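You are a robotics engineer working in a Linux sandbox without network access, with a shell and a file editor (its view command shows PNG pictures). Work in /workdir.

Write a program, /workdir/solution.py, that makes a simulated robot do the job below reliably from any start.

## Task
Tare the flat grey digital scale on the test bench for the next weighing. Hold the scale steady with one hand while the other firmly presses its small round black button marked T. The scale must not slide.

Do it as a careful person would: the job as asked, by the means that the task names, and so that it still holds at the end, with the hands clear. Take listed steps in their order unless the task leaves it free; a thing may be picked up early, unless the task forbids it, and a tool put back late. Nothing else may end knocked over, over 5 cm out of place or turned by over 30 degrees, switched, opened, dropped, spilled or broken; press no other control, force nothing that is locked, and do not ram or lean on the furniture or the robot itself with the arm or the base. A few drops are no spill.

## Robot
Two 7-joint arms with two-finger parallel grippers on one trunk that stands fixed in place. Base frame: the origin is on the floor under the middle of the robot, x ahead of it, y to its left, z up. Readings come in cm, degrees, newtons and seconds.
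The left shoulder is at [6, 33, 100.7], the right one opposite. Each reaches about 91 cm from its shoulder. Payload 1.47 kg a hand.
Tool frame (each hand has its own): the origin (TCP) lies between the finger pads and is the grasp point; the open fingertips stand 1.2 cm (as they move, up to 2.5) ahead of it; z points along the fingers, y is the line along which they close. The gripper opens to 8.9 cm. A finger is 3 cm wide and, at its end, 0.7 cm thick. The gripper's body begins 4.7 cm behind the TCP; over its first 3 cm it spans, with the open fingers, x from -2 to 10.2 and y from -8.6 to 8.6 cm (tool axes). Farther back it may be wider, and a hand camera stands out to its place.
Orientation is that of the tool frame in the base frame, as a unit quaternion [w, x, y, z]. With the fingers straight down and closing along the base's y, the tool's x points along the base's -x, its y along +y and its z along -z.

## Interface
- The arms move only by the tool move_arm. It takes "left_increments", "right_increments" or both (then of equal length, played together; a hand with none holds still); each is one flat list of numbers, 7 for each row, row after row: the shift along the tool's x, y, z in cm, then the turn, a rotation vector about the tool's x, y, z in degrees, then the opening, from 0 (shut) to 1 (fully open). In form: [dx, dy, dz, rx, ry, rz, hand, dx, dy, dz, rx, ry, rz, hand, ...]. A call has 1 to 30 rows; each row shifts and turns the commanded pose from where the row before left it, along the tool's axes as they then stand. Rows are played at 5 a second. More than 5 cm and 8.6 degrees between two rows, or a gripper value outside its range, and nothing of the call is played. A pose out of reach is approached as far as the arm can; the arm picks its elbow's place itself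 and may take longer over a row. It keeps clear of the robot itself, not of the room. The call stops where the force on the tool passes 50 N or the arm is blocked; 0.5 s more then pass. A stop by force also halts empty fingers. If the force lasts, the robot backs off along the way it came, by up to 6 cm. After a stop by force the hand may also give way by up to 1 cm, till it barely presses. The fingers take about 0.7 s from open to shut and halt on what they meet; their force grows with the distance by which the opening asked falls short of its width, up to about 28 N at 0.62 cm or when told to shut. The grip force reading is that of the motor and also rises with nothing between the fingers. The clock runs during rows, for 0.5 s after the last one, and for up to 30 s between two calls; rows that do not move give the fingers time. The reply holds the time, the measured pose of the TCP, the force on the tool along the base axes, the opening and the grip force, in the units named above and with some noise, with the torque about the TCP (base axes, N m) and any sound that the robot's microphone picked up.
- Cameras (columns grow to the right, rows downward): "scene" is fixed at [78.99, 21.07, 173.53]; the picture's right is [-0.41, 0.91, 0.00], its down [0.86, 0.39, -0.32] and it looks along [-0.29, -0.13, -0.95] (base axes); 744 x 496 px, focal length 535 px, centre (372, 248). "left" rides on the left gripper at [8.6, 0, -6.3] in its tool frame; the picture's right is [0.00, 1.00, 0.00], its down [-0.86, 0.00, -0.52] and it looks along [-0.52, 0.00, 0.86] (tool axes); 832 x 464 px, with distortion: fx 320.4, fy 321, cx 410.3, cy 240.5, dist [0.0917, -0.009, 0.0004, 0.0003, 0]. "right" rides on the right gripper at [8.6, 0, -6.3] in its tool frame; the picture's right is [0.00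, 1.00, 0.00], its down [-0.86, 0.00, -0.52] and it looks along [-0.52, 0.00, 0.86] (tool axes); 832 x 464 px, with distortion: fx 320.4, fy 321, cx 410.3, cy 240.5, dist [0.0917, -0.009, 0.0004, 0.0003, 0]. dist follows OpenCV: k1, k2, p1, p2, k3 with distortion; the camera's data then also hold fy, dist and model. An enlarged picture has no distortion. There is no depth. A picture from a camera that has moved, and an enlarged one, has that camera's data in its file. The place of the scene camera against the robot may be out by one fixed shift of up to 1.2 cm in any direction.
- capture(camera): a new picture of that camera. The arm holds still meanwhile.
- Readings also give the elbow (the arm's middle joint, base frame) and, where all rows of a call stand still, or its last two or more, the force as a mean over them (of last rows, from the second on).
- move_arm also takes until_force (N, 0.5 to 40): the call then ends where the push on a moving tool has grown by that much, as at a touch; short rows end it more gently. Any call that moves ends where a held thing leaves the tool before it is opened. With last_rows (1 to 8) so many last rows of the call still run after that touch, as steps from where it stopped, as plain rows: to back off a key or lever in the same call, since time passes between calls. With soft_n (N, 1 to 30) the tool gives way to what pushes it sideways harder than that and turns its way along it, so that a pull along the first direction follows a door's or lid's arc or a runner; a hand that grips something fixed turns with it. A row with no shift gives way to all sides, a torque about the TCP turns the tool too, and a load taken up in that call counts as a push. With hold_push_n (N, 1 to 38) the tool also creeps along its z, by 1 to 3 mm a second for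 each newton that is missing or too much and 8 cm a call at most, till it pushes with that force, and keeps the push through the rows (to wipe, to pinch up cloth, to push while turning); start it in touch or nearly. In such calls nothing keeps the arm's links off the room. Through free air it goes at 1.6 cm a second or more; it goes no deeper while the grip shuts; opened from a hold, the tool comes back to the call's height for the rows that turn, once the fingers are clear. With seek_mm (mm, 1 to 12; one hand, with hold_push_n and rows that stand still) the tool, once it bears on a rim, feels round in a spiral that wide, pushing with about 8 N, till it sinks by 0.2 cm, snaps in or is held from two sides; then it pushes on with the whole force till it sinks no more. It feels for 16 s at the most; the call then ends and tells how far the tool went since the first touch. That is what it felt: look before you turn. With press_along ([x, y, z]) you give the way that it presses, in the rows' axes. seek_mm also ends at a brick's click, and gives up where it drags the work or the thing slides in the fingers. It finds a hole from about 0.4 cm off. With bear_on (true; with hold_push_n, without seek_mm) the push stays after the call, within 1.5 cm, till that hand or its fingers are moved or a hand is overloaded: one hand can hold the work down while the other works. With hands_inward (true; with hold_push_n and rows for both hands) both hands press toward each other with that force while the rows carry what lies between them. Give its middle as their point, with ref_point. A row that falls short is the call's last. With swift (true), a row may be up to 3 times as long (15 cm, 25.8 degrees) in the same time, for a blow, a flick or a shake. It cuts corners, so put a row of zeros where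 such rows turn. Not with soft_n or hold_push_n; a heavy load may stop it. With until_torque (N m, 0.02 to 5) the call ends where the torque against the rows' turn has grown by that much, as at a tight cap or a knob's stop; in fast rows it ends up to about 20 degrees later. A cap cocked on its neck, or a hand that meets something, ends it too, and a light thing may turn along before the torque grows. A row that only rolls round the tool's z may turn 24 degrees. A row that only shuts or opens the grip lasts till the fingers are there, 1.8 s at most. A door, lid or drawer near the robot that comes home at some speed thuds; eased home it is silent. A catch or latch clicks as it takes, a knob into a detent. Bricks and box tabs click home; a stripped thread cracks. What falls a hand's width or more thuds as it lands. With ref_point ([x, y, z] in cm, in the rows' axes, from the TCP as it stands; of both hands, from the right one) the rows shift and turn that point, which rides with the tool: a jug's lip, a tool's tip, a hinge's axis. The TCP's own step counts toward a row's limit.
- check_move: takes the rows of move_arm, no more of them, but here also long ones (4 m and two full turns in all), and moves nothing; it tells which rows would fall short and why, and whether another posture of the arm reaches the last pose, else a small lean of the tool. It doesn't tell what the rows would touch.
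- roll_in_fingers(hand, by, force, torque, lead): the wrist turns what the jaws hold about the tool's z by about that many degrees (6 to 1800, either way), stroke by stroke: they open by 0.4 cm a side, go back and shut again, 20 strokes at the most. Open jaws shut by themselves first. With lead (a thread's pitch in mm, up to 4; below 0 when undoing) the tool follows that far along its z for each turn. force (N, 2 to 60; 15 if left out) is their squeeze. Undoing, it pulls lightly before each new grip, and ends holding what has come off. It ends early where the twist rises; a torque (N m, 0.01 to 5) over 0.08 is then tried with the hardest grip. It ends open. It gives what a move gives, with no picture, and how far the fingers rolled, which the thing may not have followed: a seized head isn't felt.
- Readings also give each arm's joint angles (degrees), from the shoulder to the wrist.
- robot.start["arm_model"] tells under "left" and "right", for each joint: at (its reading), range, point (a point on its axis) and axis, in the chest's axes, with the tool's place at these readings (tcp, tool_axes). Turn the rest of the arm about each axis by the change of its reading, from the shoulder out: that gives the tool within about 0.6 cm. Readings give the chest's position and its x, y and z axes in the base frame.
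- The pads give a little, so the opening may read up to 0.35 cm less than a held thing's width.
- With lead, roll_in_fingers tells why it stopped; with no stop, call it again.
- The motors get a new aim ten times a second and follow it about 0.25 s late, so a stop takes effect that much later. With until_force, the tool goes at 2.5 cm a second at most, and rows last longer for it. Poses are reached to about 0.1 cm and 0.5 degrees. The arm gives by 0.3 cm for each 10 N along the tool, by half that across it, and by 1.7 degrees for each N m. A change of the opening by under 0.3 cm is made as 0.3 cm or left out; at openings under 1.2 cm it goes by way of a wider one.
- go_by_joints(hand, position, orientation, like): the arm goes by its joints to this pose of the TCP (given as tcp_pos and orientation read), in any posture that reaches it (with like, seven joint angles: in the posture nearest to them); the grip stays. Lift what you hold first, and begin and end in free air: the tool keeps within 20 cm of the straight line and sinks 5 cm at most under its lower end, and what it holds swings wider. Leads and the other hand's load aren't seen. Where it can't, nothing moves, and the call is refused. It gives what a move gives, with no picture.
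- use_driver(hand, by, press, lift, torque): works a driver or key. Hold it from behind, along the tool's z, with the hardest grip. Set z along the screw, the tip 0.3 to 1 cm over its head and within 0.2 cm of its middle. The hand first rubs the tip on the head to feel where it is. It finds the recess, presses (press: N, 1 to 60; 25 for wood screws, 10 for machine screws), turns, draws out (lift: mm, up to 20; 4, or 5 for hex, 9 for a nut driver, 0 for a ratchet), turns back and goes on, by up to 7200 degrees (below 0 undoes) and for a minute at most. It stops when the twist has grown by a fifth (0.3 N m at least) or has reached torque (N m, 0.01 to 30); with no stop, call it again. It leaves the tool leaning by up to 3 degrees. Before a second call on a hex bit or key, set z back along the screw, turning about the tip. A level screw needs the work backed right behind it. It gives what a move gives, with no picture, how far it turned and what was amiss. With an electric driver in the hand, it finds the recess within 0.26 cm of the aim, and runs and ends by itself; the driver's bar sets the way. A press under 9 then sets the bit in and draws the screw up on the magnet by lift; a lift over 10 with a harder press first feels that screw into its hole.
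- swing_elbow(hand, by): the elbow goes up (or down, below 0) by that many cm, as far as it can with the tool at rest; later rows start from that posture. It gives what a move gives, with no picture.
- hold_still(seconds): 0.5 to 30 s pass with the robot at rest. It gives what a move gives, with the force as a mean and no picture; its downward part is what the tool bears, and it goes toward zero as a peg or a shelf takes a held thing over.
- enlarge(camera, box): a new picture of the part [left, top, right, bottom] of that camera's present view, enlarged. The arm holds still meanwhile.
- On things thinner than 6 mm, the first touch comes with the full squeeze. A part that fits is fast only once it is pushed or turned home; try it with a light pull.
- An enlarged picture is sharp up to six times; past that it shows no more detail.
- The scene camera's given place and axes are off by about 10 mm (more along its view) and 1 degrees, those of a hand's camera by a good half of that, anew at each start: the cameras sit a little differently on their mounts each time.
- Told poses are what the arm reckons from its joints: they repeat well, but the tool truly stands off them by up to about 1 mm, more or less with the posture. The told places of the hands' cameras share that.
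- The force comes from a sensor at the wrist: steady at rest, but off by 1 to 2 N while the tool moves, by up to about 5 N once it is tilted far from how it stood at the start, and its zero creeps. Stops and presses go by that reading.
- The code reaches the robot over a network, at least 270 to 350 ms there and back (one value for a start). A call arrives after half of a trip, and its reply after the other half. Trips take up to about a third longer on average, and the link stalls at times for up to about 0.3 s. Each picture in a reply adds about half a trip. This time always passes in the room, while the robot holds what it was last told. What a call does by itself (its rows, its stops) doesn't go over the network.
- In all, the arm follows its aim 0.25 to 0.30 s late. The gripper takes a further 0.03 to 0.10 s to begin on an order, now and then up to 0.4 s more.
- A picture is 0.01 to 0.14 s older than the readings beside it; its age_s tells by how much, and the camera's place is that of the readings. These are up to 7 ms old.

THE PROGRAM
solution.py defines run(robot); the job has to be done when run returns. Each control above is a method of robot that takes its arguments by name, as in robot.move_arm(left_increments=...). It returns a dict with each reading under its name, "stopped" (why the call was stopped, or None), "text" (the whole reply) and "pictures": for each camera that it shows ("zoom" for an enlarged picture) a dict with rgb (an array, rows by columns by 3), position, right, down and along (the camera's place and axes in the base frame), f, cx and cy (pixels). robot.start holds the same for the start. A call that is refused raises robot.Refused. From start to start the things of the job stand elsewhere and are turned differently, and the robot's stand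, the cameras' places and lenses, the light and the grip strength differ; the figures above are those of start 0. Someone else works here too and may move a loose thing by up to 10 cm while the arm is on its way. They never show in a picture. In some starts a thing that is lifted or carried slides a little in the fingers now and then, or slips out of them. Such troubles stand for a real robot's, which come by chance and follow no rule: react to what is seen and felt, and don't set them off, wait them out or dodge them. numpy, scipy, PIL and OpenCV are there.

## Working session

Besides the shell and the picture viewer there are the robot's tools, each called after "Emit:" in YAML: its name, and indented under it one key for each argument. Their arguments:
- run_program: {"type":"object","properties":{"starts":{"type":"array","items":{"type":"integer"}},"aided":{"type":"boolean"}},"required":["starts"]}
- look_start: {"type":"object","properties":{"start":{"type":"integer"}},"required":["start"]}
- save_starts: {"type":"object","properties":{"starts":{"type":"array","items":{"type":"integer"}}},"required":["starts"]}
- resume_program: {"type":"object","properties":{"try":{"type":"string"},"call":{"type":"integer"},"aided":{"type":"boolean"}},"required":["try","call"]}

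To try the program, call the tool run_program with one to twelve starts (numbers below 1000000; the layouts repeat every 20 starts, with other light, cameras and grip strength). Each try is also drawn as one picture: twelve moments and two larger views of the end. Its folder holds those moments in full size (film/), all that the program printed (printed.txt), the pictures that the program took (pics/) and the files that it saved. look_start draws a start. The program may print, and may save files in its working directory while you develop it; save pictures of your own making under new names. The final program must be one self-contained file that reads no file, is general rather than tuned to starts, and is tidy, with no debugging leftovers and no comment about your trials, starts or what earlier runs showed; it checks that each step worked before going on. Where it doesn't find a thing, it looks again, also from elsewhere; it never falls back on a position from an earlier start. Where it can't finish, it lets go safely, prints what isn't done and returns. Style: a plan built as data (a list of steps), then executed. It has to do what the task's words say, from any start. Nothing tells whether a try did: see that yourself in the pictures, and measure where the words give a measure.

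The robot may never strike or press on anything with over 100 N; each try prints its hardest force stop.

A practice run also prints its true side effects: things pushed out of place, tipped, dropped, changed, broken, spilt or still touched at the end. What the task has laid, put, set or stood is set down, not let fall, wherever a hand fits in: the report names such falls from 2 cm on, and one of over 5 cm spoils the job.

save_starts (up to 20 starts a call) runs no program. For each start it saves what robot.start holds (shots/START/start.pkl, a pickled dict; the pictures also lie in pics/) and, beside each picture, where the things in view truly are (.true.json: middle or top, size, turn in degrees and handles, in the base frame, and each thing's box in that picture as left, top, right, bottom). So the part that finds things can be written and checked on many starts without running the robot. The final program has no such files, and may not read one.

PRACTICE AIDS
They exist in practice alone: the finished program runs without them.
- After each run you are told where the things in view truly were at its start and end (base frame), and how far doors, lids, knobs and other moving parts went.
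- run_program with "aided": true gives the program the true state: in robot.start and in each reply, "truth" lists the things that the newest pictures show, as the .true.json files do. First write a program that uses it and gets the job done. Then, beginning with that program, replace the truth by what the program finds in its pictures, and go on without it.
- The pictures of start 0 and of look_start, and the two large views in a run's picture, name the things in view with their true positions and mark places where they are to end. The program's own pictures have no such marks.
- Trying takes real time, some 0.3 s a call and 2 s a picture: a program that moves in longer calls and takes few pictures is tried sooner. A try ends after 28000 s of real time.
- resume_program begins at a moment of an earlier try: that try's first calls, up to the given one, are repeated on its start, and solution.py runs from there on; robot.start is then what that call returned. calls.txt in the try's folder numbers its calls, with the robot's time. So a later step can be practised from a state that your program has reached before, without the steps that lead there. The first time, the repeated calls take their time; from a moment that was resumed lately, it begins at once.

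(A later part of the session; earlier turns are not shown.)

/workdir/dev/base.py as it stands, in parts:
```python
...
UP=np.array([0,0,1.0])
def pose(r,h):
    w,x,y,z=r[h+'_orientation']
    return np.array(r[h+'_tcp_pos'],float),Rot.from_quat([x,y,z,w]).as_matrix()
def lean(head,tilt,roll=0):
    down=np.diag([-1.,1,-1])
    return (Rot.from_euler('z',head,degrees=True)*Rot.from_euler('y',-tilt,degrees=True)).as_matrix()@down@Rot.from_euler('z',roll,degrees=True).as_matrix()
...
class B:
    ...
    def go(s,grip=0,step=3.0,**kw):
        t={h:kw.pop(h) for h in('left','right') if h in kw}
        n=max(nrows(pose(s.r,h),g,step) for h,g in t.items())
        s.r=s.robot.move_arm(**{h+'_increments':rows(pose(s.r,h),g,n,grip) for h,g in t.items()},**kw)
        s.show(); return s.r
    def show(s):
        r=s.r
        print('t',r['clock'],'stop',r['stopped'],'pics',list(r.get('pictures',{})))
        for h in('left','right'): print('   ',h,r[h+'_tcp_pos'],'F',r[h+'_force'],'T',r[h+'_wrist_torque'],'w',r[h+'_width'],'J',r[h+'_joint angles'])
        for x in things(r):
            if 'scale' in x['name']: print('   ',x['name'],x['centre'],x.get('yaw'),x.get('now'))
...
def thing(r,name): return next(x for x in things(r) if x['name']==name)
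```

```bash
cd /workdir && P=runs/003_start0/pics; grep -v -e '^chest' runs/003_start0/printed.txt | grep -e '^t ' -e '    right' -e '^0\.' -e '^-0' -e sound -e click -e heard| cut -c1-130; python3 - <<'EOF'
import glob,cv2,numpy as np
fs=sorted(glob.glob('/workdir/runs/003_start0/pics/*_right.png'))[1:]
t=[]
for f in fs:
    im=cv2.imread(f)[130:330,330:650].copy(); cv2.putText(im,f[-13:-10],(5,20),0,0.6,(0,0,255),2); t.append(im)
while len(t)%4: t.append(t[0]*0)
cv2.imwrite('/workdir/pics/a.png',np.vstack([np.hstack(t[i:i+4]) for i in range(0,len(t),4)]))
EOF
```

```text
t 3.8 stop None pics []
    right [63.95, 0.68, 105.8] F [-0.1, 0.5, -0.3] T [-0.05, -0.03, -0.05] w 0.0 J [16.6, 19.8, 16.5, 86.4, -7.9, 49.5, -175.3]
t 5.4 stop None pics []
    right [65.0, 1.22, 94.57] F [0.1, 0.0, 0.0] T [0.01, -0.01, -0.01] w 0.0 J [17.1, 26.9, 15.4, 94.7, -11.7, 34.8, -172.6]
t 8.3 stop stopped in row 10 (left hand): the force on the tool changed by as much as was asked; the commanded pose now lies on th
    right [64.96, 1.23, 94.54] F [0.1, 0.3, -0.4] T [-0.02, -0.01, -0.02] w 0.0 J [17.1, 26.8, 15.4, 94.8, -11.7, 34.8, -172.6]
t 10.8 stop None pics []
    right [64.94, 1.24, 94.57] F [0.1, 0.3, -0.4] T [-0.02, 0.0, -0.03] w 0.0 J [17.1, 26.8, 15.4, 94.8, -11.7, 34.8, -172.6]
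t 13.8 stop stopped in row 11 (right hand): the force on the tool changed by as much as was asked; the commanded pose now lies on 
    right [64.96, 1.29, 92.84] F [0.3, 0.3, 0.9] T [-0.05, 0.0, -0.04] w 0.0 J [17.2, 28.1, 15.1, 95.8, -12.5, 32.5, -171.9]
heard: click
t 16.1 stop None pics []
    right [64.94, 1.29, 92.81] F [0.6, 0.3, 1.2] T [-0.04, -0.01, -0.03] w 0.0 J [17.2, 28.1, 15.1, 95.9, -12.6, 32.4, -171.9]
0.05
heard: click
t 18.2 stop None pics []
    right [64.96, 1.27, 92.7] F [1.1, 0.6, 2.0] T [-0.04, -0.03, -0.03] w 0.0 J [17.2, 28.1, 15.1, 96.0, -12.6, 32.2, -171.8]
0.16
t 20.5 stop None pics []
    right [64.95, 1.27, 92.65] F [0.9, 0.5, 3.1] T [-0.07, -0.02, -0.04] w 0.0 J [17.2, 28.1, 15.1, 96.1, -12.7, 32.1, -171.8]
0.2
t 22.6 stop None pics []
    right [64.94, 1.29, 92.64] F [0.8, 0.4, 3.6] T [-0.08, -0.01, -0.05] w 0.0 J [17.2, 28.1, 15.1, 96.1, -12.7, 32.0, -171.8]
0.2
t 24.8 stop None pics []
    right [64.94, 1.29, 92.64] F [0.3, 0.1, 4.6] T [-0.09, 0.01, -0.05] w 0.0 J [17.2, 28.1, 15.0, 96.2, -12.7, 32.0, -171.7]
0.2
t 26.9 stop None pics []
    right [64.95, 1.29, 92.63] F [-2.5, -1.6, 6.5] T [-0.13, 0.1, -0.04] w 0.0 J [17.2, 28.3, 15.1, 95.9, -12.7, 32.3, -171.8]
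0.2
t 29.1 stop None pics []
    right [64.94, 1.29, 92.63] F [-0.9, -0.8, 7.3] T [-0.12, 0.06, -0.04] w 0.0 J [17.2, 28.2, 15.0, 96.2, -12.8, 31.9, -171.7]
0.2
t 31.4 stop None pics []
    right [64.95, 1.29, 92.62] F [-3.7, -2.5, 9.0] T [-0.16, 0.14, -0.03] w 0.0 J [17.2, 28.3, 15.1, 96.0, -12.8, 32.2, -171.7]
0.2
t 33.6 stop None pics []
    right [64.94, 1.29, 92.62] F [-2.0, -1.7, 9.7] T [-0.12, 0.1, -0.02] w 0.0 J [17.2, 28.2, 15.0, 96.2, -12.8, 31.8, -171.7]
0.2
t 35.9 stop None pics []
    right [64.95, 1.3, 92.62] F [-4.8, -3.3, 11.4] T [-0.17, 0.19, -0.03] w 0.0 J [17.2, 28.3, 15.1, 96.0, -12.8, 32.1, -171.7]
0.2
t 38.3 stop None pics []
    right [65.0, 1.22, 97.74] F [-0.2, 0.4, 0.1] T [-0.04, -0.03, -0.04] w 0.0 J [16.0, 25.2, 16.9, 91.9, -11.2, 39.3, -173.1]
t 44.5 stop None pics []
    right [65.01, 1.25, 97.75] F [-0.4, 0.5, 0.1] T [-0.07, -0.04, -0.06] w 0.0 J [16.1, 25.2, 16.9, 91.9, -11.3, 39.3, -173.0]
```

View /workdir/pics/a.png

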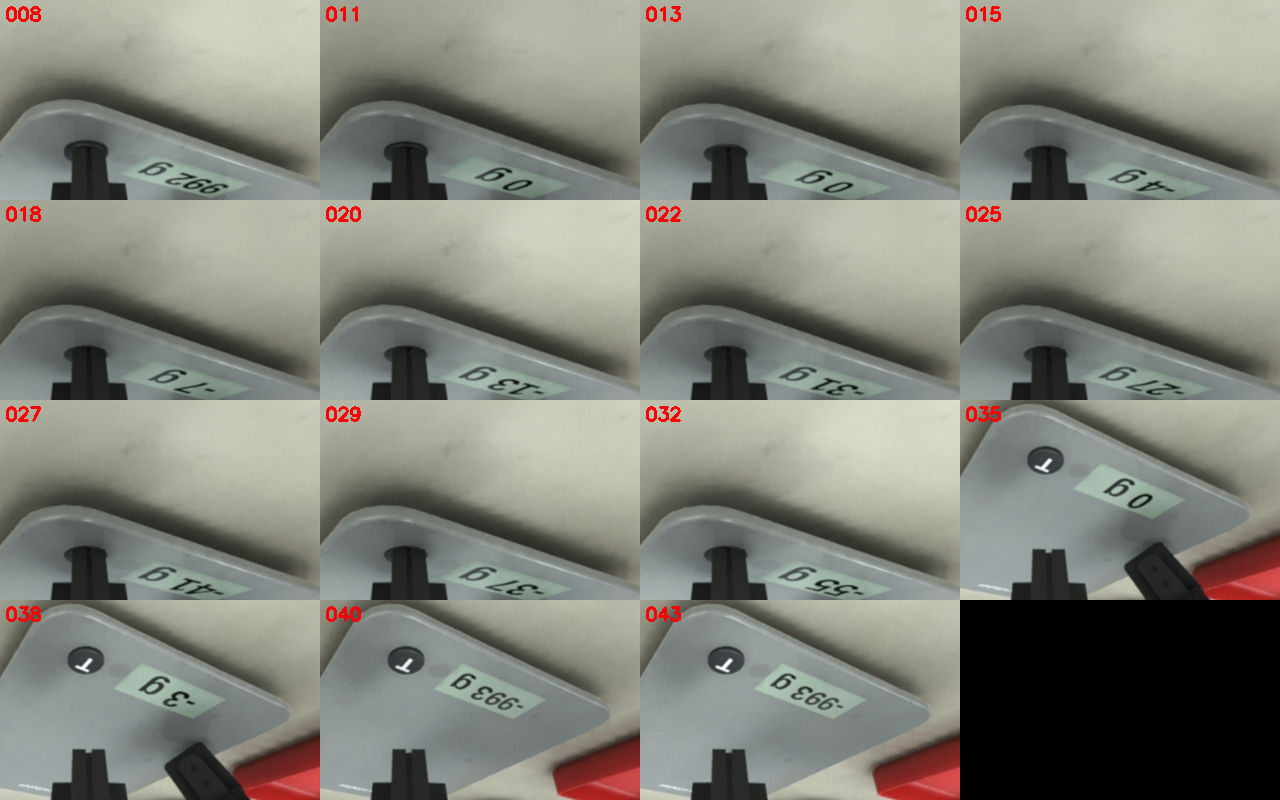

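```bash
cd /workdir && cat dev/base.py > solution.py; cat >> solution.py <<'EOF'
def snap(robot,name):
    c=robot.capture(camera='right'); cv2.imwrite(name+'.png',c['pictures']['right']['rgb'][...,::-1])
def run(robot):
    b=B(robot)
    btn=np.array(thing(b.r,'digital scale tare button')['handles'][0]); c=np.array(thing(b.r,'digital scale')['centre'])
    top=c+[0,0,0.9]
    RL=lean(-45,20); RR=lean(30,20)
    tip=lambda R:R[:,2]*2.5+R[:,0]*1.3
    b.go(left=(top+[-9,6,10]-tip(RL),RL),right=(btn+[-1,-1,8]-RR[:,2]*2.5,RR))
    for k,off in enumerate([(-10.4,5.5),(-9,7.5),(-6,8.0),(-8,4)]):
        q=top+[off[0],off[1],0]
        b.go(left=(q+[0,0,1]-tip(RL),RL))
        b.go(left=(q-[0,0,1]-tip(RL),RL),step=0.2,until_force=2)
        b.r=robot.move_arm(left_increments=[0,0,0,0,0,0,0]*8,hold_push_n=4,bear_on=True,press_along=[float(v) for v in RL.T@-UP]); print('TOP',off); b.show()
        snap(robot,f'top{k}')
        b.go(left=(q+[0,0,2]-tip(RL),RL))
    RL=lean(0,0)
    b.go(left=(top+[-7,11,2]-RL[:,2]*2.5,RL))
    b.go(left=(top+[-7,11,-1.2]-RL[:,2]*2.5,RL))
    snap(robot,'side_a')
    robot.capture(camera='left')
    print('SIDE')
    p,R=pose(b.r,'left')
    b.go(left=(p-[0,2.5,0],RL),step=0.1,until_force=1.5)
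    for i in range(10):
        snap(robot,f'side{i}')
        b.r=robot.move_arm(left_increments=[float(v) for v in RL.T@[0,-0.05,0]]+[0,0,0,0]+[0]*21); b.show(); print('   mean',b.r['left_mean force'])
    p,R=pose(b.r,'left'); b.go(left=(p+[0,1,0],RL)); b.go(left=(p+[0,1,8],RL))
    snap(robot,'side_end')
EOF
```

```text
(no output)
```

Emit:
run_program:
  starts: [2]
  aided: true

```text
start 2: the program ran to its end; ended at 67 s after 49 calls; force stops 0; side effects: none; picture: runs/004_start2/film.png
truly, at the start (base frame, cm): digital scale middle [69.0, 7.0, 88.9], turned -90.0 degrees; digital scale tare button middle [60.4, 1.5, 89.9], slid to -0.0 (shut 0.0, open 0.2); route card middle [60.8, -15.0, 88.0], turned -88.0 degrees; red tray middle [60.8, 29.0, 89.2], turned -90.0 degrees
truly, at the end (base frame, cm): digital scale middle [69.0, 6.7, 88.9], turned -89.0 degrees; digital scale tare button middle [60.6, 1.0, 89.9], slid to -0.0 (shut 0.0, open 0.2); red tray middle [60.8, 29.0, 89.2], turned -90.0 degrees; route card middle [60.8, -15.0, 88.0], turned -88.0 degrees; wound stator middle [81.8, 27.0, 91.6], turned -90.0 degrees; rubber stamp middle [78.8, -11.0, 91.9], turned -90.0 degrees; right bench drawer middle [62.0, 34.7, 75.8], slid to 0.0 (shut 0.0, open 35.0); green tray middle [60.8, 47.0, 89.2], turned -90.0 degrees; wound stator middle [81.8, 41.0, 91.6], turned -90.0 degrees; ink pad middle [80.8, -25.0, 88.8], turned -90.0 degrees; wound stator middle [95.8, 34.0, 91.6], turned -90.0 degrees; bare stator core middle [104.0, 11.0, 90.0], turned 0.0 degrees; plug gauge middle [100.8, -8.0, 93.5], turned -90.0 degrees
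truly, parts that move: digital scale tare button slides from 0 (shut) to 2 (open) mm: -0 at the start, -0 to -0 on the way, -0 at the end; right bench drawer slides from 0 (shut) to 350 (open) mm: 0 at the start, 0 to 0 on the way, 0 at the end
  digital scale tare button [60.5, 1.3, 89.9] None -0.0
   mean [-1.1, 3.72, 1.61]
t 57.1 stop None pics []
    left [61.99, 16.7, 91.08] F [-1.0, 3.7, 1.5] T [-0.01, 0.02, 0.01] w 0.0 J [146.4, -46.8, -110.0, 90.9, -45.2, 75.0, -136.6]
    right [58.61, 0.1, 100.46] F [0.2, -0.3, 0.5] T [0.05, 0.05, 0.02] w 0.0 J [25.8, 14.0, 7.3, 100.1, -3.6, 46.0, -175.5]
    digital scale [69.0, 6.9, 88.9] -89.0 None
    digital scale tare button [60.5, 1.3, 89.9] None -0.0
   mean [-1.09, 3.71, 1.61]
t 59.2 stop None pics []
    left [62.01, 16.54, 91.13] F [-1.0, 3.4, 1.4] T [-0.02, 0.01, 0.01] w 0.0 J [146.7, -46.8, -110.1, 90.7, -45.2, 75.1, -136.5]
    right [58.61, 0.09, 100.46] F [0.2, -0.2, 0.5] T [0.05, 0.04, 0.02] w 0.0 J [25.8, 14.0, 7.3, 100.1, -3.6, 46.0, -175.5]
    digital scale [69.0, 6.8, 88.9] -89.0 None
    digital scale tare button [60.5, 1.1, 89.9] None -0.0
   mean [-1.06, 3.3, 1.5]
t 61.3 stop None pics []
    left [62.01, 16.54, 91.13] F [-1.0, 3.5, 1.6] T [-0.03, 0.01, 0.01] w 0.0 J [146.7, -46.8, -110.1, 90.7, -45.2, 75.1, -136.5]
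    right [58.61, 0.09, 100.46] F [0.3, -0.1, 0.6] T [0.02, 0.07, 0.01] w 0.0 J [25.8, 14.0, 7.3, 100.1, -3.6, 46.0, -175.5]
    digital scale [69.0, 6.8, 88.9] -89.0 None
    digital scale tare button [60.5, 1.1, 89.9] None -0.0
   mean [-1.02, 3.41, 1.57]
t 63.3 stop None pics []
    left [61.96, 16.39, 91.11] F [-0.2, 3.2, 1.5] T [-0.02, -0.01, 0.02] w 0.0 J [146.8, -46.8, -110.1, 90.8, -45.3, 75.0, -136.3]
    right [58.61, 0.09, 100.46] F [0.1, 0.0, 0.4] T [0.03, 0.02, 0.01] w 0.0 J [25.8, 14.0, 7.3, 100.1, -3.6, 46.0, -175.5]
    digital scale [69.0, 6.7, 88.9] -89.0 None
    digital scale tare button [60.6, 1.0, 89.9] None -0.0
   mean [-0.29, 3.31, 1.45]
t 64.5 stop None pics []
    left [61.96, 17.36, 91.07] F [0.2, 0.2, -0.1] T [-0.03, 0.03, 0.0] w 0.0 J [145.1, -46.7, -109.5, 91.7, -45.4, 74.8, -137.5]
    right [58.62, 0.1, 100.46] F [-0.1, -0.1, 0.6] T [0.04, 0.01, 0.0] w 0.0 J [25.8, 14.0, 7.3, 100.1, -3.6, 46.0, -175.5]
    digital scale [69.0, 6.7, 88.9] -89.0 None
    digital scale tare button [60.6, 1.0, 89.9] None -0.0
t 66.1 stop None pics []
    left [61.96, 17.34, 99.12] F [-0.1, 0.1, -0.4] T [-0.01, 0.0, -0.01] w 0.0 J [146.1, -43.3, -105.3, 82.9, -41.7, 84.9, -140.2]
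    right [58.62, 0.09, 100.46] F [0.2, -0.2, 0.6] T [0.05, 0.05, 0.02] w 0.0 J [25.8, 14.0, 7.3, 100.1, -3.6, 46.0, -175.5]
    digital scale [69.0, 6.7, 88.9] -89.0 None
    digital scale tare button [60.6, 1.0, 89.9] None -0.0
```

```bash
cd /workdir && R=runs/004_start2; grep -e '^t ' -e '    left' -e TOP -e SIDE -e mean -e 'scale \[' $R/printed.txt | cut -c1-90 | paste -sd' ' | sed 's/ t \([0-9]\)/\nt \1/g' | sed 's/  */ /g' | cut -c1-230; ls $R; cat > dev/tiles.py <<'EOF'
import sys,cv2,numpy as np,os
x0,y0,x1,y1,cols=map(int,sys.argv[1:6]); t=[]
for f in sys.argv[6:]:
    im=cv2.rotate(cv2.imread(f)[y0:y1,x0:x1],cv2.ROTATE_180); cv2.putText(im,os.path.basename(f)[:-4],(5,20),0,0.6,(0,0,255),2); t.append(im)
while len(t)%cols: t.append(t[0]*0)
cv2.imwrite('/workdir/pics/a.png',np.vstack([np.hstack(t[i:i+cols]) for i in range(0,len(t),cols)]))
EOF
python3 dev/tiles.py 380 90 720 330 4 $R/top*.png $R/side*.png
```

```text
t 3.5 stop None pics [] left [60.2, 12.65, 102.64] F [0.1, 0.5, -0.5] T [-0.09, 0.0, -0.02] w 0.0 J [127.1, -4 digital scale [69.0, 7.0, 88.9] -90.0 None
t 5.9 stop None pics [] left [58.95, 12.29, 93.56] F [-0.1, 0.4, -0.6] T [-0.07, -0.03, -0.01] w 0.0 J [126.6, digital scale [69.0, 7.0, 88.9] -90.0 None
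t 8.1 stop stopped in row 7 (left hand): the force on the tool changed by as much as was a left [58.94, 12.3, 92.63] F [-0.1, 0.3, -0.2] T [-0.06, 0.0, -0.01] w 0.0 J [127.0, -4 digital scale [69.0, 7.0, 88.9] -90.0 None TOP (-10.
t 10.6 stop None pics [] left [58.94, 12.3, 92.62] F [-0.7, 1.4, 3.0] T [-0.05, 0.03, -0.03] w 0.0 J [127.0, -4 digital scale [69.0, 7.0, 88.9] -90.0 None
t 12.0 stop None pics [] left [58.79, 12.26, 94.31] F [-0.1, 0.8, -0.4] T [-0.12, -0.03, -0.02] w 0.0 J [126.1, digital scale [69.0, 7.0, 88.9] -90.0 None
t 13.1 stop None pics [] left [60.27, 14.2, 93.65] F [0.0, 0.2, -0.4] T [-0.05, -0.01, -0.01] w 0.0 J [125.5, - digital scale [69.0, 7.0, 88.9] -90.0 None
t 15.4 stop stopped in row 8 (left hand): the force on the tool changed by as much as was left [60.29, 14.23, 92.64] F [-0.1, 0.9, 0.1] T [-0.11, 0.01, -0.03] w 0.0 J [126.0, - digital scale [69.0, 7.0, 88.9] -90.0 None TOP (-9, 7
t 17.8 stop None pics [] left [60.31, 14.22, 92.63] F [-0.8, 1.3, 3.2] T [-0.05, 0.04, -0.02] w 0.0 J [126.0, - digital scale [69.0, 7.0, 88.9] -90.0 None
t 19.4 stop None pics [] left [60.21, 14.3, 94.37] F [-0.1, 0.1, -0.4] T [-0.02, -0.02, 0.0] w 0.0 J [125.3, -5 digital scale [69.0, 7.0, 88.9] -90.0 None
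t 20.7 stop None pics [] left [63.24, 14.69, 93.55] F [-0.2, 0.4, -0.5] T [-0.07, -0.04, -0.01] w 0.0 J [130.1, digital scale [69.0, 7.0, 88.9] -90.0 None
t 22.9 stop stopped in row 7 (left hand): the force on the tool changed by as much as was left [63.33, 14.83, 92.65] F [0.1, 0.4, -0.2] T [-0.06, 0.02, -0.02] w 0.0 J [130.4, - digital scale [69.0, 7.0, 88.9] -90.0 None TOP (-6, 8
t 25.4 stop None pics [] left [63.31, 14.83, 92.64] F [-0.9, 1.5, 4.3] T [-0.03, 0.07, 0.0] w 0.0 J [130.3, -53 digital scale [69.0, 7.0, 88.9] -90.0 None
t 26.8 stop None pics [] left [63.19, 14.77, 94.29] F [-0.1, 0.5, -0.6] T [-0.07, -0.02, -0.02] w 0.0 J [129.8, digital scale [69.0, 7.0, 88.9] -90.0 None
t 28.1 stop None pics [] left [61.28, 10.65, 93.61] F [0.1, 0.6, -0.6] T [-0.09, 0.0, -0.03] w 0.0 J [133.6, -5 digital scale [69.0, 7.0, 88.9] -90.0 None
t 30.3 stop stopped in row 7 (left hand): the force on the tool changed by as much as was left [61.27, 10.62, 92.64] F [0.1, 0.7, -0.1] T [-0.09, 0.01, -0.03] w 0.0 J [133.9, - digital scale [69.0, 7.0, 88.9] -90.0 None TOP (-8, 4
t 32.8 stop None pics [] left [61.28, 10.61, 92.64] F [-1.0, 1.8, 4.2] T [-0.03, 0.06, -0.04] w 0.0 J [133.9, - digital scale [69.0, 7.0, 88.9] -90.0 None
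t 34.3 stop None pics [] left [61.22, 10.81, 94.31] F [0.0, 0.5, -0.5] T [-0.09, -0.01, -0.02] w 0.0 J [132.9, digital scale [69.0, 7.0, 88.9] -90.0 None
t 36.9 stop None pics [] left [62.09, 17.99, 94.38] F [-0.3, -0.2, -0.5] T [0.02, -0.03, 0.0] w 0.0 J [144.2, - digital scale [69.0, 7.0, 88.9] -90.0 None
t 38.1 stop None pics [] left [61.99, 18.04, 91.05] F [0.2, 0.3, -0.5] T [-0.04, 0.03, 0.0] w 0.0 J [144.0, -47 digital scale [69.0, 7.0, 88.9] -90.0 None SIDE
t 42.5 stop stopped in row 14 (left hand): the force on the tool changed by as much as was left [61.98, 16.85, 91.08] F [0.1, 0.1, -0.3] T [-0.02, 0.01, 0.0] w 0.0 J [146.1, -46 digital scale [69.0, 7.0, 88.9] -90.0 None
t 44.6 stop None pics [] left [61.98, 16.88, 91.07] F [0.0, 0.1, -0.2] T [-0.02, 0.01, 0.0] w 0.0 J [146.1, -46 digital scale [69.0, 7.0, 88.9] -90.0 None mean [0.1, 0.16, -0.2]
t 46.7 stop None pics [] left [61.99, 16.84, 91.08] F [-0.5, 2.3, 0.1] T [0.01, 0.0, -0.01] w 0.0 J [146.2, -46 digital scale [69.0, 7.0, 88.9] -90.0 None mean [-0.49, 1.94, 0.25]
t 48.8 stop None pics [] left [61.99, 16.84, 91.08] F [-0.2, 2.8, 0.1] T [-0.02, 0.03, 0.0] w 0.0 J [146.3, -46 digital scale [69.0, 7.0, 88.9] -90.0 None mean [-0.3, 2.65, 0.18]
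t 50.9 stop None pics [] left [62.0, 16.75, 91.08] F [-0.5, 2.8, 0.5] T [-0.01, 0.04, 0.0] w 0.0 J [146.4, -46. digital scale [69.0, 6.9, 88.9] -90.0 None mean [-0.57, 2.78, 0.53]
t 53.0 stop None pics [] left [62.0, 16.7, 91.1] F [-1.0, 2.9, 0.5] T [-0.03, 0.0, 0.0] w 0.0 J [146.4, -46.7, digital scale [69.0, 6.9, 88.9] -89.0 None mean [-0.81, 2.84, 0.5]
t 55.1 stop None pics [] left [61.99, 16.7, 91.09] F [-1.0, 3.7, 1.6] T [-0.01, 0.02, 0.01] w 0.0 J [146.4, -46 digital scale [69.0, 6.9, 88.9] -89.0 None mean [-1.1, 3.72, 1.61]
t 57.1 stop None pics [] left [61.99, 16.7, 91.08] F [-1.0, 3.7, 1.5] T [-0.01, 0.02, 0.01] w 0.0 J [146.4, -46 digital scale [69.0, 6.9, 88.9] -89.0 None mean [-1.09, 3.71, 1.61]
t 59.2 stop None pics [] left [62.01, 16.54, 91.13] F [-1.0, 3.4, 1.4] T [-0.02, 0.01, 0.01] w 0.0 J [146.7, -4 digital scale [69.0, 6.8, 88.9] -89.0 None mean [-1.06, 3.3, 1.5]
t 61.3 stop None pics [] left [62.01, 16.54, 91.13] F [-1.0, 3.5, 1.6] T [-0.03, 0.01, 0.01] w 0.0 J [146.7, -4 digital scale [69.0, 6.8, 88.9] -89.0 None mean [-1.02, 3.41, 1.57]
t 63.3 stop None pics [] left [61.96, 16.39, 91.11] F [-0.2, 3.2, 1.5] T [-0.02, -0.01, 0.02] w 0.0 J [146.8, - digital scale [69.0, 6.7, 88.9] -89.0 None mean [-0.29, 3.31, 1.45]
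t 64.5 stop None pics [] left [61.96, 17.36, 91.07] F [0.2, 0.2, -0.1] T [-0.03, 0.03, 0.0] w 0.0 J [145.1, -46 digital scale [69.0, 6.7, 88.9] -89.0 None
t 66.1 stop None pics [] left [61.96, 17.34, 99.12] F [-0.1, 0.1, -0.4] T [-0.01, 0.0, -0.01] w 0.0 J [146.1, - digital scale [69.0, 6.7, 88.9] -89.0 None
calls.txt
film
film.png
pics
printed.txt
side0.png
side1.png
side2.png
side3.png
side4.png
side5.png
side6.png
side7.png
side8.png
side9.png
side_a.png
side_end.png
solution.py
top0.png
top1.png
top2.png
top3.png
```

View /workdir/pics/a.png

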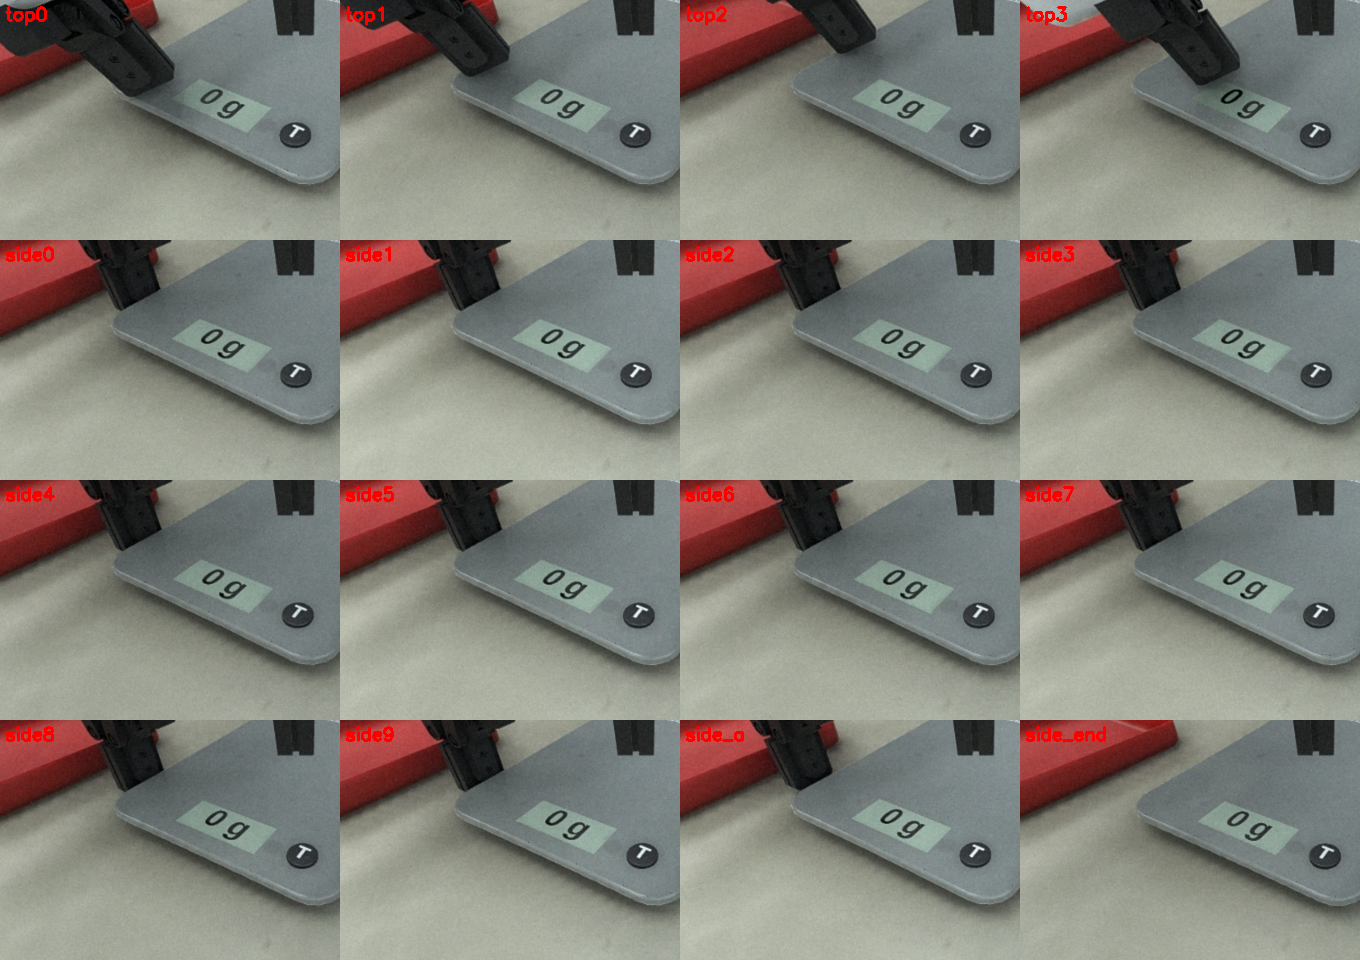

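```bash
cd /workdir && cat dev/base.py > solution.py; cat >> solution.py <<'EOF'
def snap(robot,name):
    c=robot.capture(camera='right'); cv2.imwrite(name+'.png',c['pictures']['right']['rgb'][...,::-1]); print(name,thing(c,'digital scale'))
def run(robot):
    b=B(robot)
    btn=np.array(thing(b.r,'digital scale tare button')['handles'][0]); c=np.array(thing(b.r,'digital scale')['centre'])
    top=c+[0,0,0.9]
    RL=lean(-90,15); RR=lean(30,20)
    tip=lambda R:R[:,2]*2.5+R[:,0]*1.3
    b.go(left=(top+[-9,6,10]-tip(RL),RL),right=(btn+[-1,-1,8]-RR[:,2]*2.5,RR))
    for k,off in enumerate([(-10,6),(-9,6),(-8,6),(-7.5,6),(-7,6),(-6.5,6),(-6,6),(-5,6),(-4,6),(-2,6),(-2,6.5),(-2,7),(-2,7.5),(-2,8),(-9,7),(-9,5)]):
        q=top+[off[0],off[1],0]
        b.go(left=(q+[0,0,0.6]-tip(RL),RL))
        b.go(left=(q-[0,0,1]-tip(RL),RL),step=0.2,until_force=2)
        b.r=robot.move_arm(left_increments=[0,0,0,0,0,0,0]*8,hold_push_n=15 if off[0]<=-9 else 6,bear_on=True,press_along=[float(v) for v in RL.T@-UP]); print('TOP',off); b.show()
        snap(robot,f'top{k:02d}_{off[0]}_{off[1]}')
        b.go(left=(q+[0,0,1.5]-tip(RL),RL))
EOF
```

```text
(no output)
```

Emit:
run_program:
  starts: [2]
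  aided: true

```text
start 2: the program crashed; ended at 5 s after 3 calls; force stops 0; side effects: none; picture: runs/005_start2/film.png
truly, at the start (base frame, cm): digital scale middle [69.0, 7.0, 88.9], turned -90.0 degrees; digital scale tare button middle [60.4, 1.5, 89.9], slid to -0.0 (shut 0.0, open 0.2); route card middle [60.8, -15.0, 88.0], turned -88.0 degrees; red tray middle [60.8, 29.0, 89.2], turned -90.0 degrees
truly, at the end (base frame, cm): digital scale middle [69.0, 7.0, 88.9], turned -90.0 degrees; digital scale tare button middle [60.4, 1.5, 89.9], slid to -0.0 (shut 0.0, open 0.2); route card middle [60.8, -15.0, 88.0], turned -88.0 degrees; red tray middle [60.8, 29.0, 89.2], turned -90.0 degrees; rubber stamp middle [78.8, -11.0, 91.9], turned -90.0 degrees; wound stator middle [81.8, 27.0, 91.6], turned -90.0 degrees; ink pad middle [80.8, -25.0, 88.8], turned -90.0 degrees; right bench drawer middle [62.0, 34.7, 75.8], slid to 0.0 (shut 0.0, open 35.0); green tray middle [60.8, 47.0, 89.2], turned -90.0 degrees; wound stator middle [81.8, 41.0, 91.6], turned -90.0 degrees; rag middle [64.8, -43.1, 88.3], its own corners [[52.9, -31.6, 88.1], [53.2, -54.1, 88.1], [76.6, -54.3, 88.1], [76.7, -31.5, 88.2]], 96% lying open
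truly, parts that move: digital scale tare button slides from 0 (shut) to 2 (open) mm: -0 at the start, -0 to -0 on the way, -0 at the end; right bench drawer slides from 0 (shut) to 350 (open) mm: 0 at the start, 0 to 0 on the way, 0 at the end
t 3.1 stop None pics []
    left [53.36, 12.78, 106.3] F [0.0, 0.1, 0.0] T [-0.04, 0.01, -0.01] w 0.0 J [155.3, -93.5, -40.4, 94.3, -87.7, 128.4, -175.5]
    right [52.96, -3.84, 102.94] F [0.5, -0.1, 0.5] T [0.02, 0.06, 0.0] w 0.0 J [60.1, 3.4, -28.5, 107.7, 0.4, 54.3, -170.5]
    digital scale [69.0, 7.0, 88.9] -90.0 None
    digital scale tare button [60.4, 1.5, 89.9] None -0.0
t 4.2 stop None pics []
    left [53.41, 13.01, 106.5] F [0.0, 0.4, -0.1] T [-0.06, -0.01, -0.01] w 0.0 J [155.1, -93.0, -40.4, 94.0, -87.5, 128.5, -175.1]
    right [52.89, -3.85, 102.93] F [0.1, 0.0, 0.5] T [0.02, 0.03, 0.0] w 0.0 J [60.1, 3.2, -28.4, 107.9, 0.3, 54.2, -170.4]
    digital scale [69.0, 7.0, 88.9] -90.0 None
    digital scale tare button [60.4, 1.5, 89.9] None -0.0
Traceback (most recent call last):
  File "solution.py", line 49, in run
    b.go(left=(q-[0,0,1]-tip(RL),RL),step=0.2,until_force=2)
    ~~~~^^^^^^^^^^^^^^^^^^^^^^^^^^^^^^^^^^^^^^^^^^^^^^^^^^^^
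  File "solution.py", line 24, in go
    s.r=s.robot.move_arm(**{h+'_increments':rows(pose(s.r,h),g,n,grip) for h,g in t.items()},**kw)
        ~~~~~~~~~~~~~~~~^^^^^^^^^^^^^^^^^^^^^^^^^^^^^^^^^^^^^^^^^^^^^^^^^^^^^^^^^^^^^^^^^^^^^^^^^^
Refused: increments must be a list of 7 to 210 entries
```

```bash
cd /workdir && cat >> dev/base.py <<'EOF'
def lean2(head,tilt,yaw=0):
    h=np.radians(head)
    return Rot.from_rotvec(np.radians(tilt)*np.array([np.sin(h),-np.cos(h),0])).as_matrix()@Rot.from_euler('z',yaw,degrees=True).as_matrix()@np.diag([-1.,1,-1])
def corner(R):
    return R@np.array([-1.3*np.sign(R[2,0]),-0.6*np.sign(R[2,1]),2.5])
EOF
cat dev/base.py > solution.py; cat >> solution.py <<'EOF'
def snap(robot,name):
    c=robot.capture(camera='right'); cv2.imwrite(name+'.png',c['pictures']['right']['rgb'][...,::-1]); print(name,thing(c,'digital scale'))
def run(robot):
    b=B(robot)
    btn=np.array(thing(b.r,'digital scale tare button')['handles'][0]); c=np.array(thing(b.r,'digital scale')['centre'])
    top=c+[0,0,0.9]
    RL=lean2(-45,22); RR=lean2(45,22)
    print(RL[:,2],RR[:,2])
    tip=corner
    b.go(left=(top+[-9,6,10]-tip(RL),RL),right=(btn+[-1,-1,8]-RR[:,2]*2.5,RR))
    for k,off in enumerate([(-10,6),(-9,6),(-8,6),(-7.5,6),(-7,6),(-6.5,6),(-6,6),(-5,6),(-4,6),(-2,6),(-2,6.5),(-2,7),(-2,7.5),(-2,8),(-9,7),(-9,5)]):
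        q=top+[off[0],off[1],0]
        b.go(left=(q+[0,0,0.6]-tip(RL),RL))
        b.go(left=(q-[0,0,1]-tip(RL),RL),step=0.2,until_force=2)
        b.r=robot.move_arm(left_increments=[0,0,0,0,0,0,0]*8,hold_push_n=15 if off[0]<=-9 else 6,bear_on=True,press_along=[float(v) for v in RL.T@-UP]); print('TOP',off); b.show()
        p,R=pose(b.r,'left'); print('corner',p+corner(R)-top)
        snap(robot,f'top{k:02d}_{off[0]}_{off[1]}')
        b.go(left=(q+[0,0,2.5]-tip(RL),RL))
EOF
```

```text
(no output)
```

Emit:
run_program:
  starts: [2]
  aided: true

```text
start 2: the program ran to its end; ended at 120 s after 81 calls; force stops 0; side effects: none; picture: runs/006_start2/film.png
truly, at the start (base frame, cm): digital scale middle [69.0, 7.0, 88.9], turned -90.0 degrees; digital scale tare button middle [60.4, 1.5, 89.9], slid to -0.0 (shut 0.0, open 0.2); route card middle [60.8, -15.0, 88.0], turned -88.0 degrees; red tray middle [60.8, 29.0, 89.2], turned -90.0 degrees
truly, at the end (base frame, cm): digital scale middle [69.0, 7.0, 88.9], turned -90.0 degrees; digital scale tare button middle [60.4, 1.5, 89.9], slid to -0.0 (shut 0.0, open 0.2); red tray middle [60.8, 29.0, 89.2], turned -90.0 degrees; route card middle [60.8, -15.0, 88.0], turned -88.0 degrees; rubber stamp middle [78.8, -11.0, 91.9], turned -90.0 degrees; wound stator middle [81.8, 27.0, 91.6], turned -90.0 degrees; right bench drawer middle [62.0, 34.7, 75.8], slid to 0.0 (shut 0.0, open 35.0); ink pad middle [80.8, -25.0, 88.8], turned -90.0 degrees; green tray middle [60.8, 47.0, 89.2], turned -90.0 degrees; wound stator middle [81.8, 41.0, 91.6], turned -90.0 degrees; wound stator middle [95.8, 34.0, 91.6], turned -90.0 degrees; bare stator core middle [104.0, 11.0,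 90.0], turned 0.0 degrees; plug gauge middle [100.8, -8.0, 93.5], turned -90.0 degrees
truly, parts that move: digital scale tare button slides from 0 (shut) to 2 (open) mm: -0 at the start, -0 to -0 on the way, -0 at the end; right bench drawer slides from 0 (shut) to 350 (open) mm: 0 at the start, 0 to 0 on the way, 0 at the end
.4, 1.5, 89.9] None -0.0
corner [-9.02406892  6.95323413 -0.04988297]
top14_-9_7 {'name': 'digital scale', 'centre': [69.0, 7.0, 88.9], 'size': [17.0, 22.0, 1.8], 'yaw': -90.0, 'tilt': 0, 'foot_top_z': [88.0, 89.8]}
t 112.2 stop None pics []
    left [60.56, 14.12, 93.97] F [0.1, 0.5, -0.5] T [-0.08, 0.01, -0.03] w 0.0 J [5.4, 10.2, 11.6, 116.2, 14.4, 35.3, -174.0]
    right [58.63, -0.15, 100.52] F [0.1, -0.3, 0.5] T [0.05, 0.02, 0.01] w 0.0 J [53.9, 14.3, -25.9, 101.5, 16.9, 45.3, -160.1]
    digital scale [69.0, 7.0, 88.9] -90.0 None
    digital scale tare button [60.4, 1.5, 89.9] None -0.0
t 113.3 stop None pics []
    left [60.65, 12.22, 93.33] F [0.5, 0.7, -1.0] T [-0.12, 0.04, -0.05] w 0.0 J [7.0, 11.9, 12.1, 115.4, 12.8, 33.9, -171.0]
    right [58.63, -0.12, 100.52] F [-0.1, -0.6, 0.3] T [0.1, -0.01, 0.02] w 0.0 J [53.9, 14.3, -25.8, 101.5, 16.9, 45.3, -160.0]
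    digital scale [69.0, 7.0, 88.9] -90.0 None
    digital scale tare button [60.4, 1.5, 89.9] None -0.0
t 115.2 stop stopped in row 6 (left hand): the force on the tool changed by as much as was asked; the commanded pose now lies on the row's line, as far along as the tool got pics []
    left [60.58, 12.11, 92.61] F [0.1, 0.5, 0.3] T [-0.07, 0.03, -0.03] w 0.0 J [7.0, 12.4, 12.3, 115.9, 13.0, 32.9, -171.2]
    right [58.64, -0.15, 100.52] F [0.2, -0.5, 0.4] T [0.08, 0.04, 0.02] w 0.0 J [53.8, 14.3, -25.8, 101.5, 16.9, 45.3, -160.1]
    digital scale [69.0, 7.0, 88.9] -90.0 None
    digital scale tare button [60.4, 1.5, 89.9] None -0.0
TOP (-9, 5)
t 117.7 stop None pics []
    left [60.61, 12.1, 92.59] F [-5.0, 3.2, 14.5] T [-0.11, 0.31, -0.08] w 0.0 J [6.8, 12.4, 12.5, 116.2, 13.2, 32.3, -171.5]
    right [58.6, -0.15, 100.54] F [0.4, -0.4, 0.2] T [0.07, 0.06, 0.03] w 0.0 J [53.8, 14.3, -25.8, 101.5, 16.9, 45.3, -160.1]
    digital scale [69.0, 7.0, 88.9] -90.0 None
    digital scale tare button [60.4, 1.5, 89.9] None -0.0
corner [-8.94607992  4.96387142 -0.03351627]
top15_-9_5 {'name': 'digital scale', 'centre': [69.0, 7.0, 88.9], 'size': [17.0, 22.0, 1.8], 'yaw': -90.0, 'tilt': 0, 'foot_top_z': [88.0, 89.8]}
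t 119.9 stop None pics []
    left [60.48, 12.15, 94.12] F [0.0, 0.5, -0.7] T [-0.09, -0.02, -0.02] w 0.0 J [6.9, 11.2, 12.3, 114.8, 12.1, 35.4, -170.2]
    right [58.64, -0.15, 100.52] F [0.1, -0.5, 0.2] T [0.09, 0.02, 0.02] w 0.0 J [53.8, 14.3, -25.8, 101.5, 16.9, 45.3, -160.1]
    digital scale [69.0, 7.0, 88.9] -90.0 None
    digital scale tare button [60.4, 1.5, 89.9] None -0.0
```

```bash
cd /workdir && R=runs/006_start2; head -12 $R/printed.txt | cut -c1-170; grep -A1 -e TOP $R/printed.txt >/dev/null; grep -e corner -e '^top' $R/printed.txt | cut -c1-150 | paste - - | sed "s/{'name.*'yaw'//"; python3 dev/tiles.py 340 90 680 330 4 $R/top*.png
```

```text
[ 0.26488686 -0.26488686 -0.92718385] [ 0.26488686  0.26488686 -0.92718385]
t 3.5 stop None pics []
    left [60.54, 13.01, 102.7] F [0.1, 0.6, -0.5] T [-0.1, -0.01, -0.03] w 0.0 J [61.4, 8.5, -47.0, 106.3, 22.0, 50.6, -176.1]
    right [58.63, -0.15, 100.53] F [0.3, -0.4, 0.5] T [0.06, 0.05, 0.02] w 0.0 J [53.9, 14.3, -26.0, 101.6, 16.9, 45.3, -160.1]
    digital scale [69.0, 7.0, 88.9] -90.0 None
    digital scale tare button [60.4, 1.5, 89.9] None -0.0
t 5.9 stop None pics []
    left [59.6, 13.15, 93.15] F [0.0, 0.4, -0.7] T [-0.08, -0.02, -0.02] w 0.0 J [19.9, 9.5, -1.8, 118.5, 18.7, 33.4, -175.6]
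    right [58.64, -0.15, 100.52] F [0.1, -0.5, 0.8] T [0.07, 0.02, 0.01] w 0.0 J [53.9, 14.3, -25.9, 101.5, 16.9, 45.3, -160.1]
    digital scale [69.0, 7.0, 88.9] -90.0 None
    digital scale tare button [60.4, 1.5, 89.9] None -0.0
t 7.7 stop stopped in row 5 (left hand): the force on the tool changed by as much as was asked; the commanded pose now lies on the row's line, as far along as the tool go
corner [-9.86753968  5.99366001 -0.03321818]	top00_-10_6 : -90.0, 'tilt': 0, 'foot_top_z': [88.0, 89.8]}
corner [-8.95103872  5.99646597 -0.0341378 ]	top01_-9_6 : -90.0, 'tilt': 0, 'foot_top_z': [88.0, 89.8]}
corner [-7.96265347  6.02028554 -0.05203844]	top02_-8_6 : -90.0, 'tilt': 0, 'foot_top_z': [88.0, 89.8]}
corner [-7.48823157  5.95043382 -0.04092789]	top03_-7.5_6 : -90.0, 'tilt': 0, 'foot_top_z': [88.0, 89.8]}
corner [-6.98265347  5.95028554 -0.03203844]	top04_-7_6 : -90.0, 'tilt': 0, 'foot_top_z': [88.0, 89.8]}
corner [-6.41823157  6.02043382 -0.05092789]	top05_-6.5_6 : -90.0, 'tilt': 0, 'foot_top_z': [88.0, 89.8]}
corner [-5.99410626  6.00785491 -0.03960933]	top06_-6_6 : -90.0, 'tilt': 0, 'foot_top_z': [88.0, 89.8]}
corner [-5.03777371  5.97692592 -0.03084434]	top07_-5_6 : -90.0, 'tilt': 0, 'foot_top_z': [88.0, 89.8]}
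corner [-3.95723626  5.90418846 -0.02131144]	top08_-4_6 : -90.0, 'tilt': 0, 'foot_top_z': [88.0, 89.8]}
corner [-2.03791643  5.95572228 -0.05170622]	top09_-2_6 : -90.0, 'tilt': 0, 'foot_top_z': [88.0, 89.8]}
corner [-1.94787798  6.55110901 -0.04194605]	top10_-2_6.5 : -90.0, 'tilt': 0, 'foot_top_z': [88.0, 89.8]}
corner [-1.96230502  7.05095311 -0.04305524]	top11_-2_7 : -90.0, 'tilt': 0, 'foot_top_z': [88.0, 89.8]}
corner [-1.95603769  7.5492618  -0.05377931]	top12_-2_7.5 : -90.0, 'tilt': 0, 'foot_top_z': [88.0, 89.8]}
corner [-1.95165843  7.99402916 -0.06241948]	top13_-2_8 : -90.0, 'tilt': 0, 'foot_top_z': [88.0, 89.8]}
corner [-9.02406892  6.95323413 -0.04988297]	top14_-9_7 : -90.0, 'tilt': 0, 'foot_top_z': [88.0, 89.8]}
corner [-8.94607992  4.96387142 -0.03351627]	top15_-9_5 : -90.0, 'tilt': 0, 'foot_top_z': [88.0, 89.8]}
```

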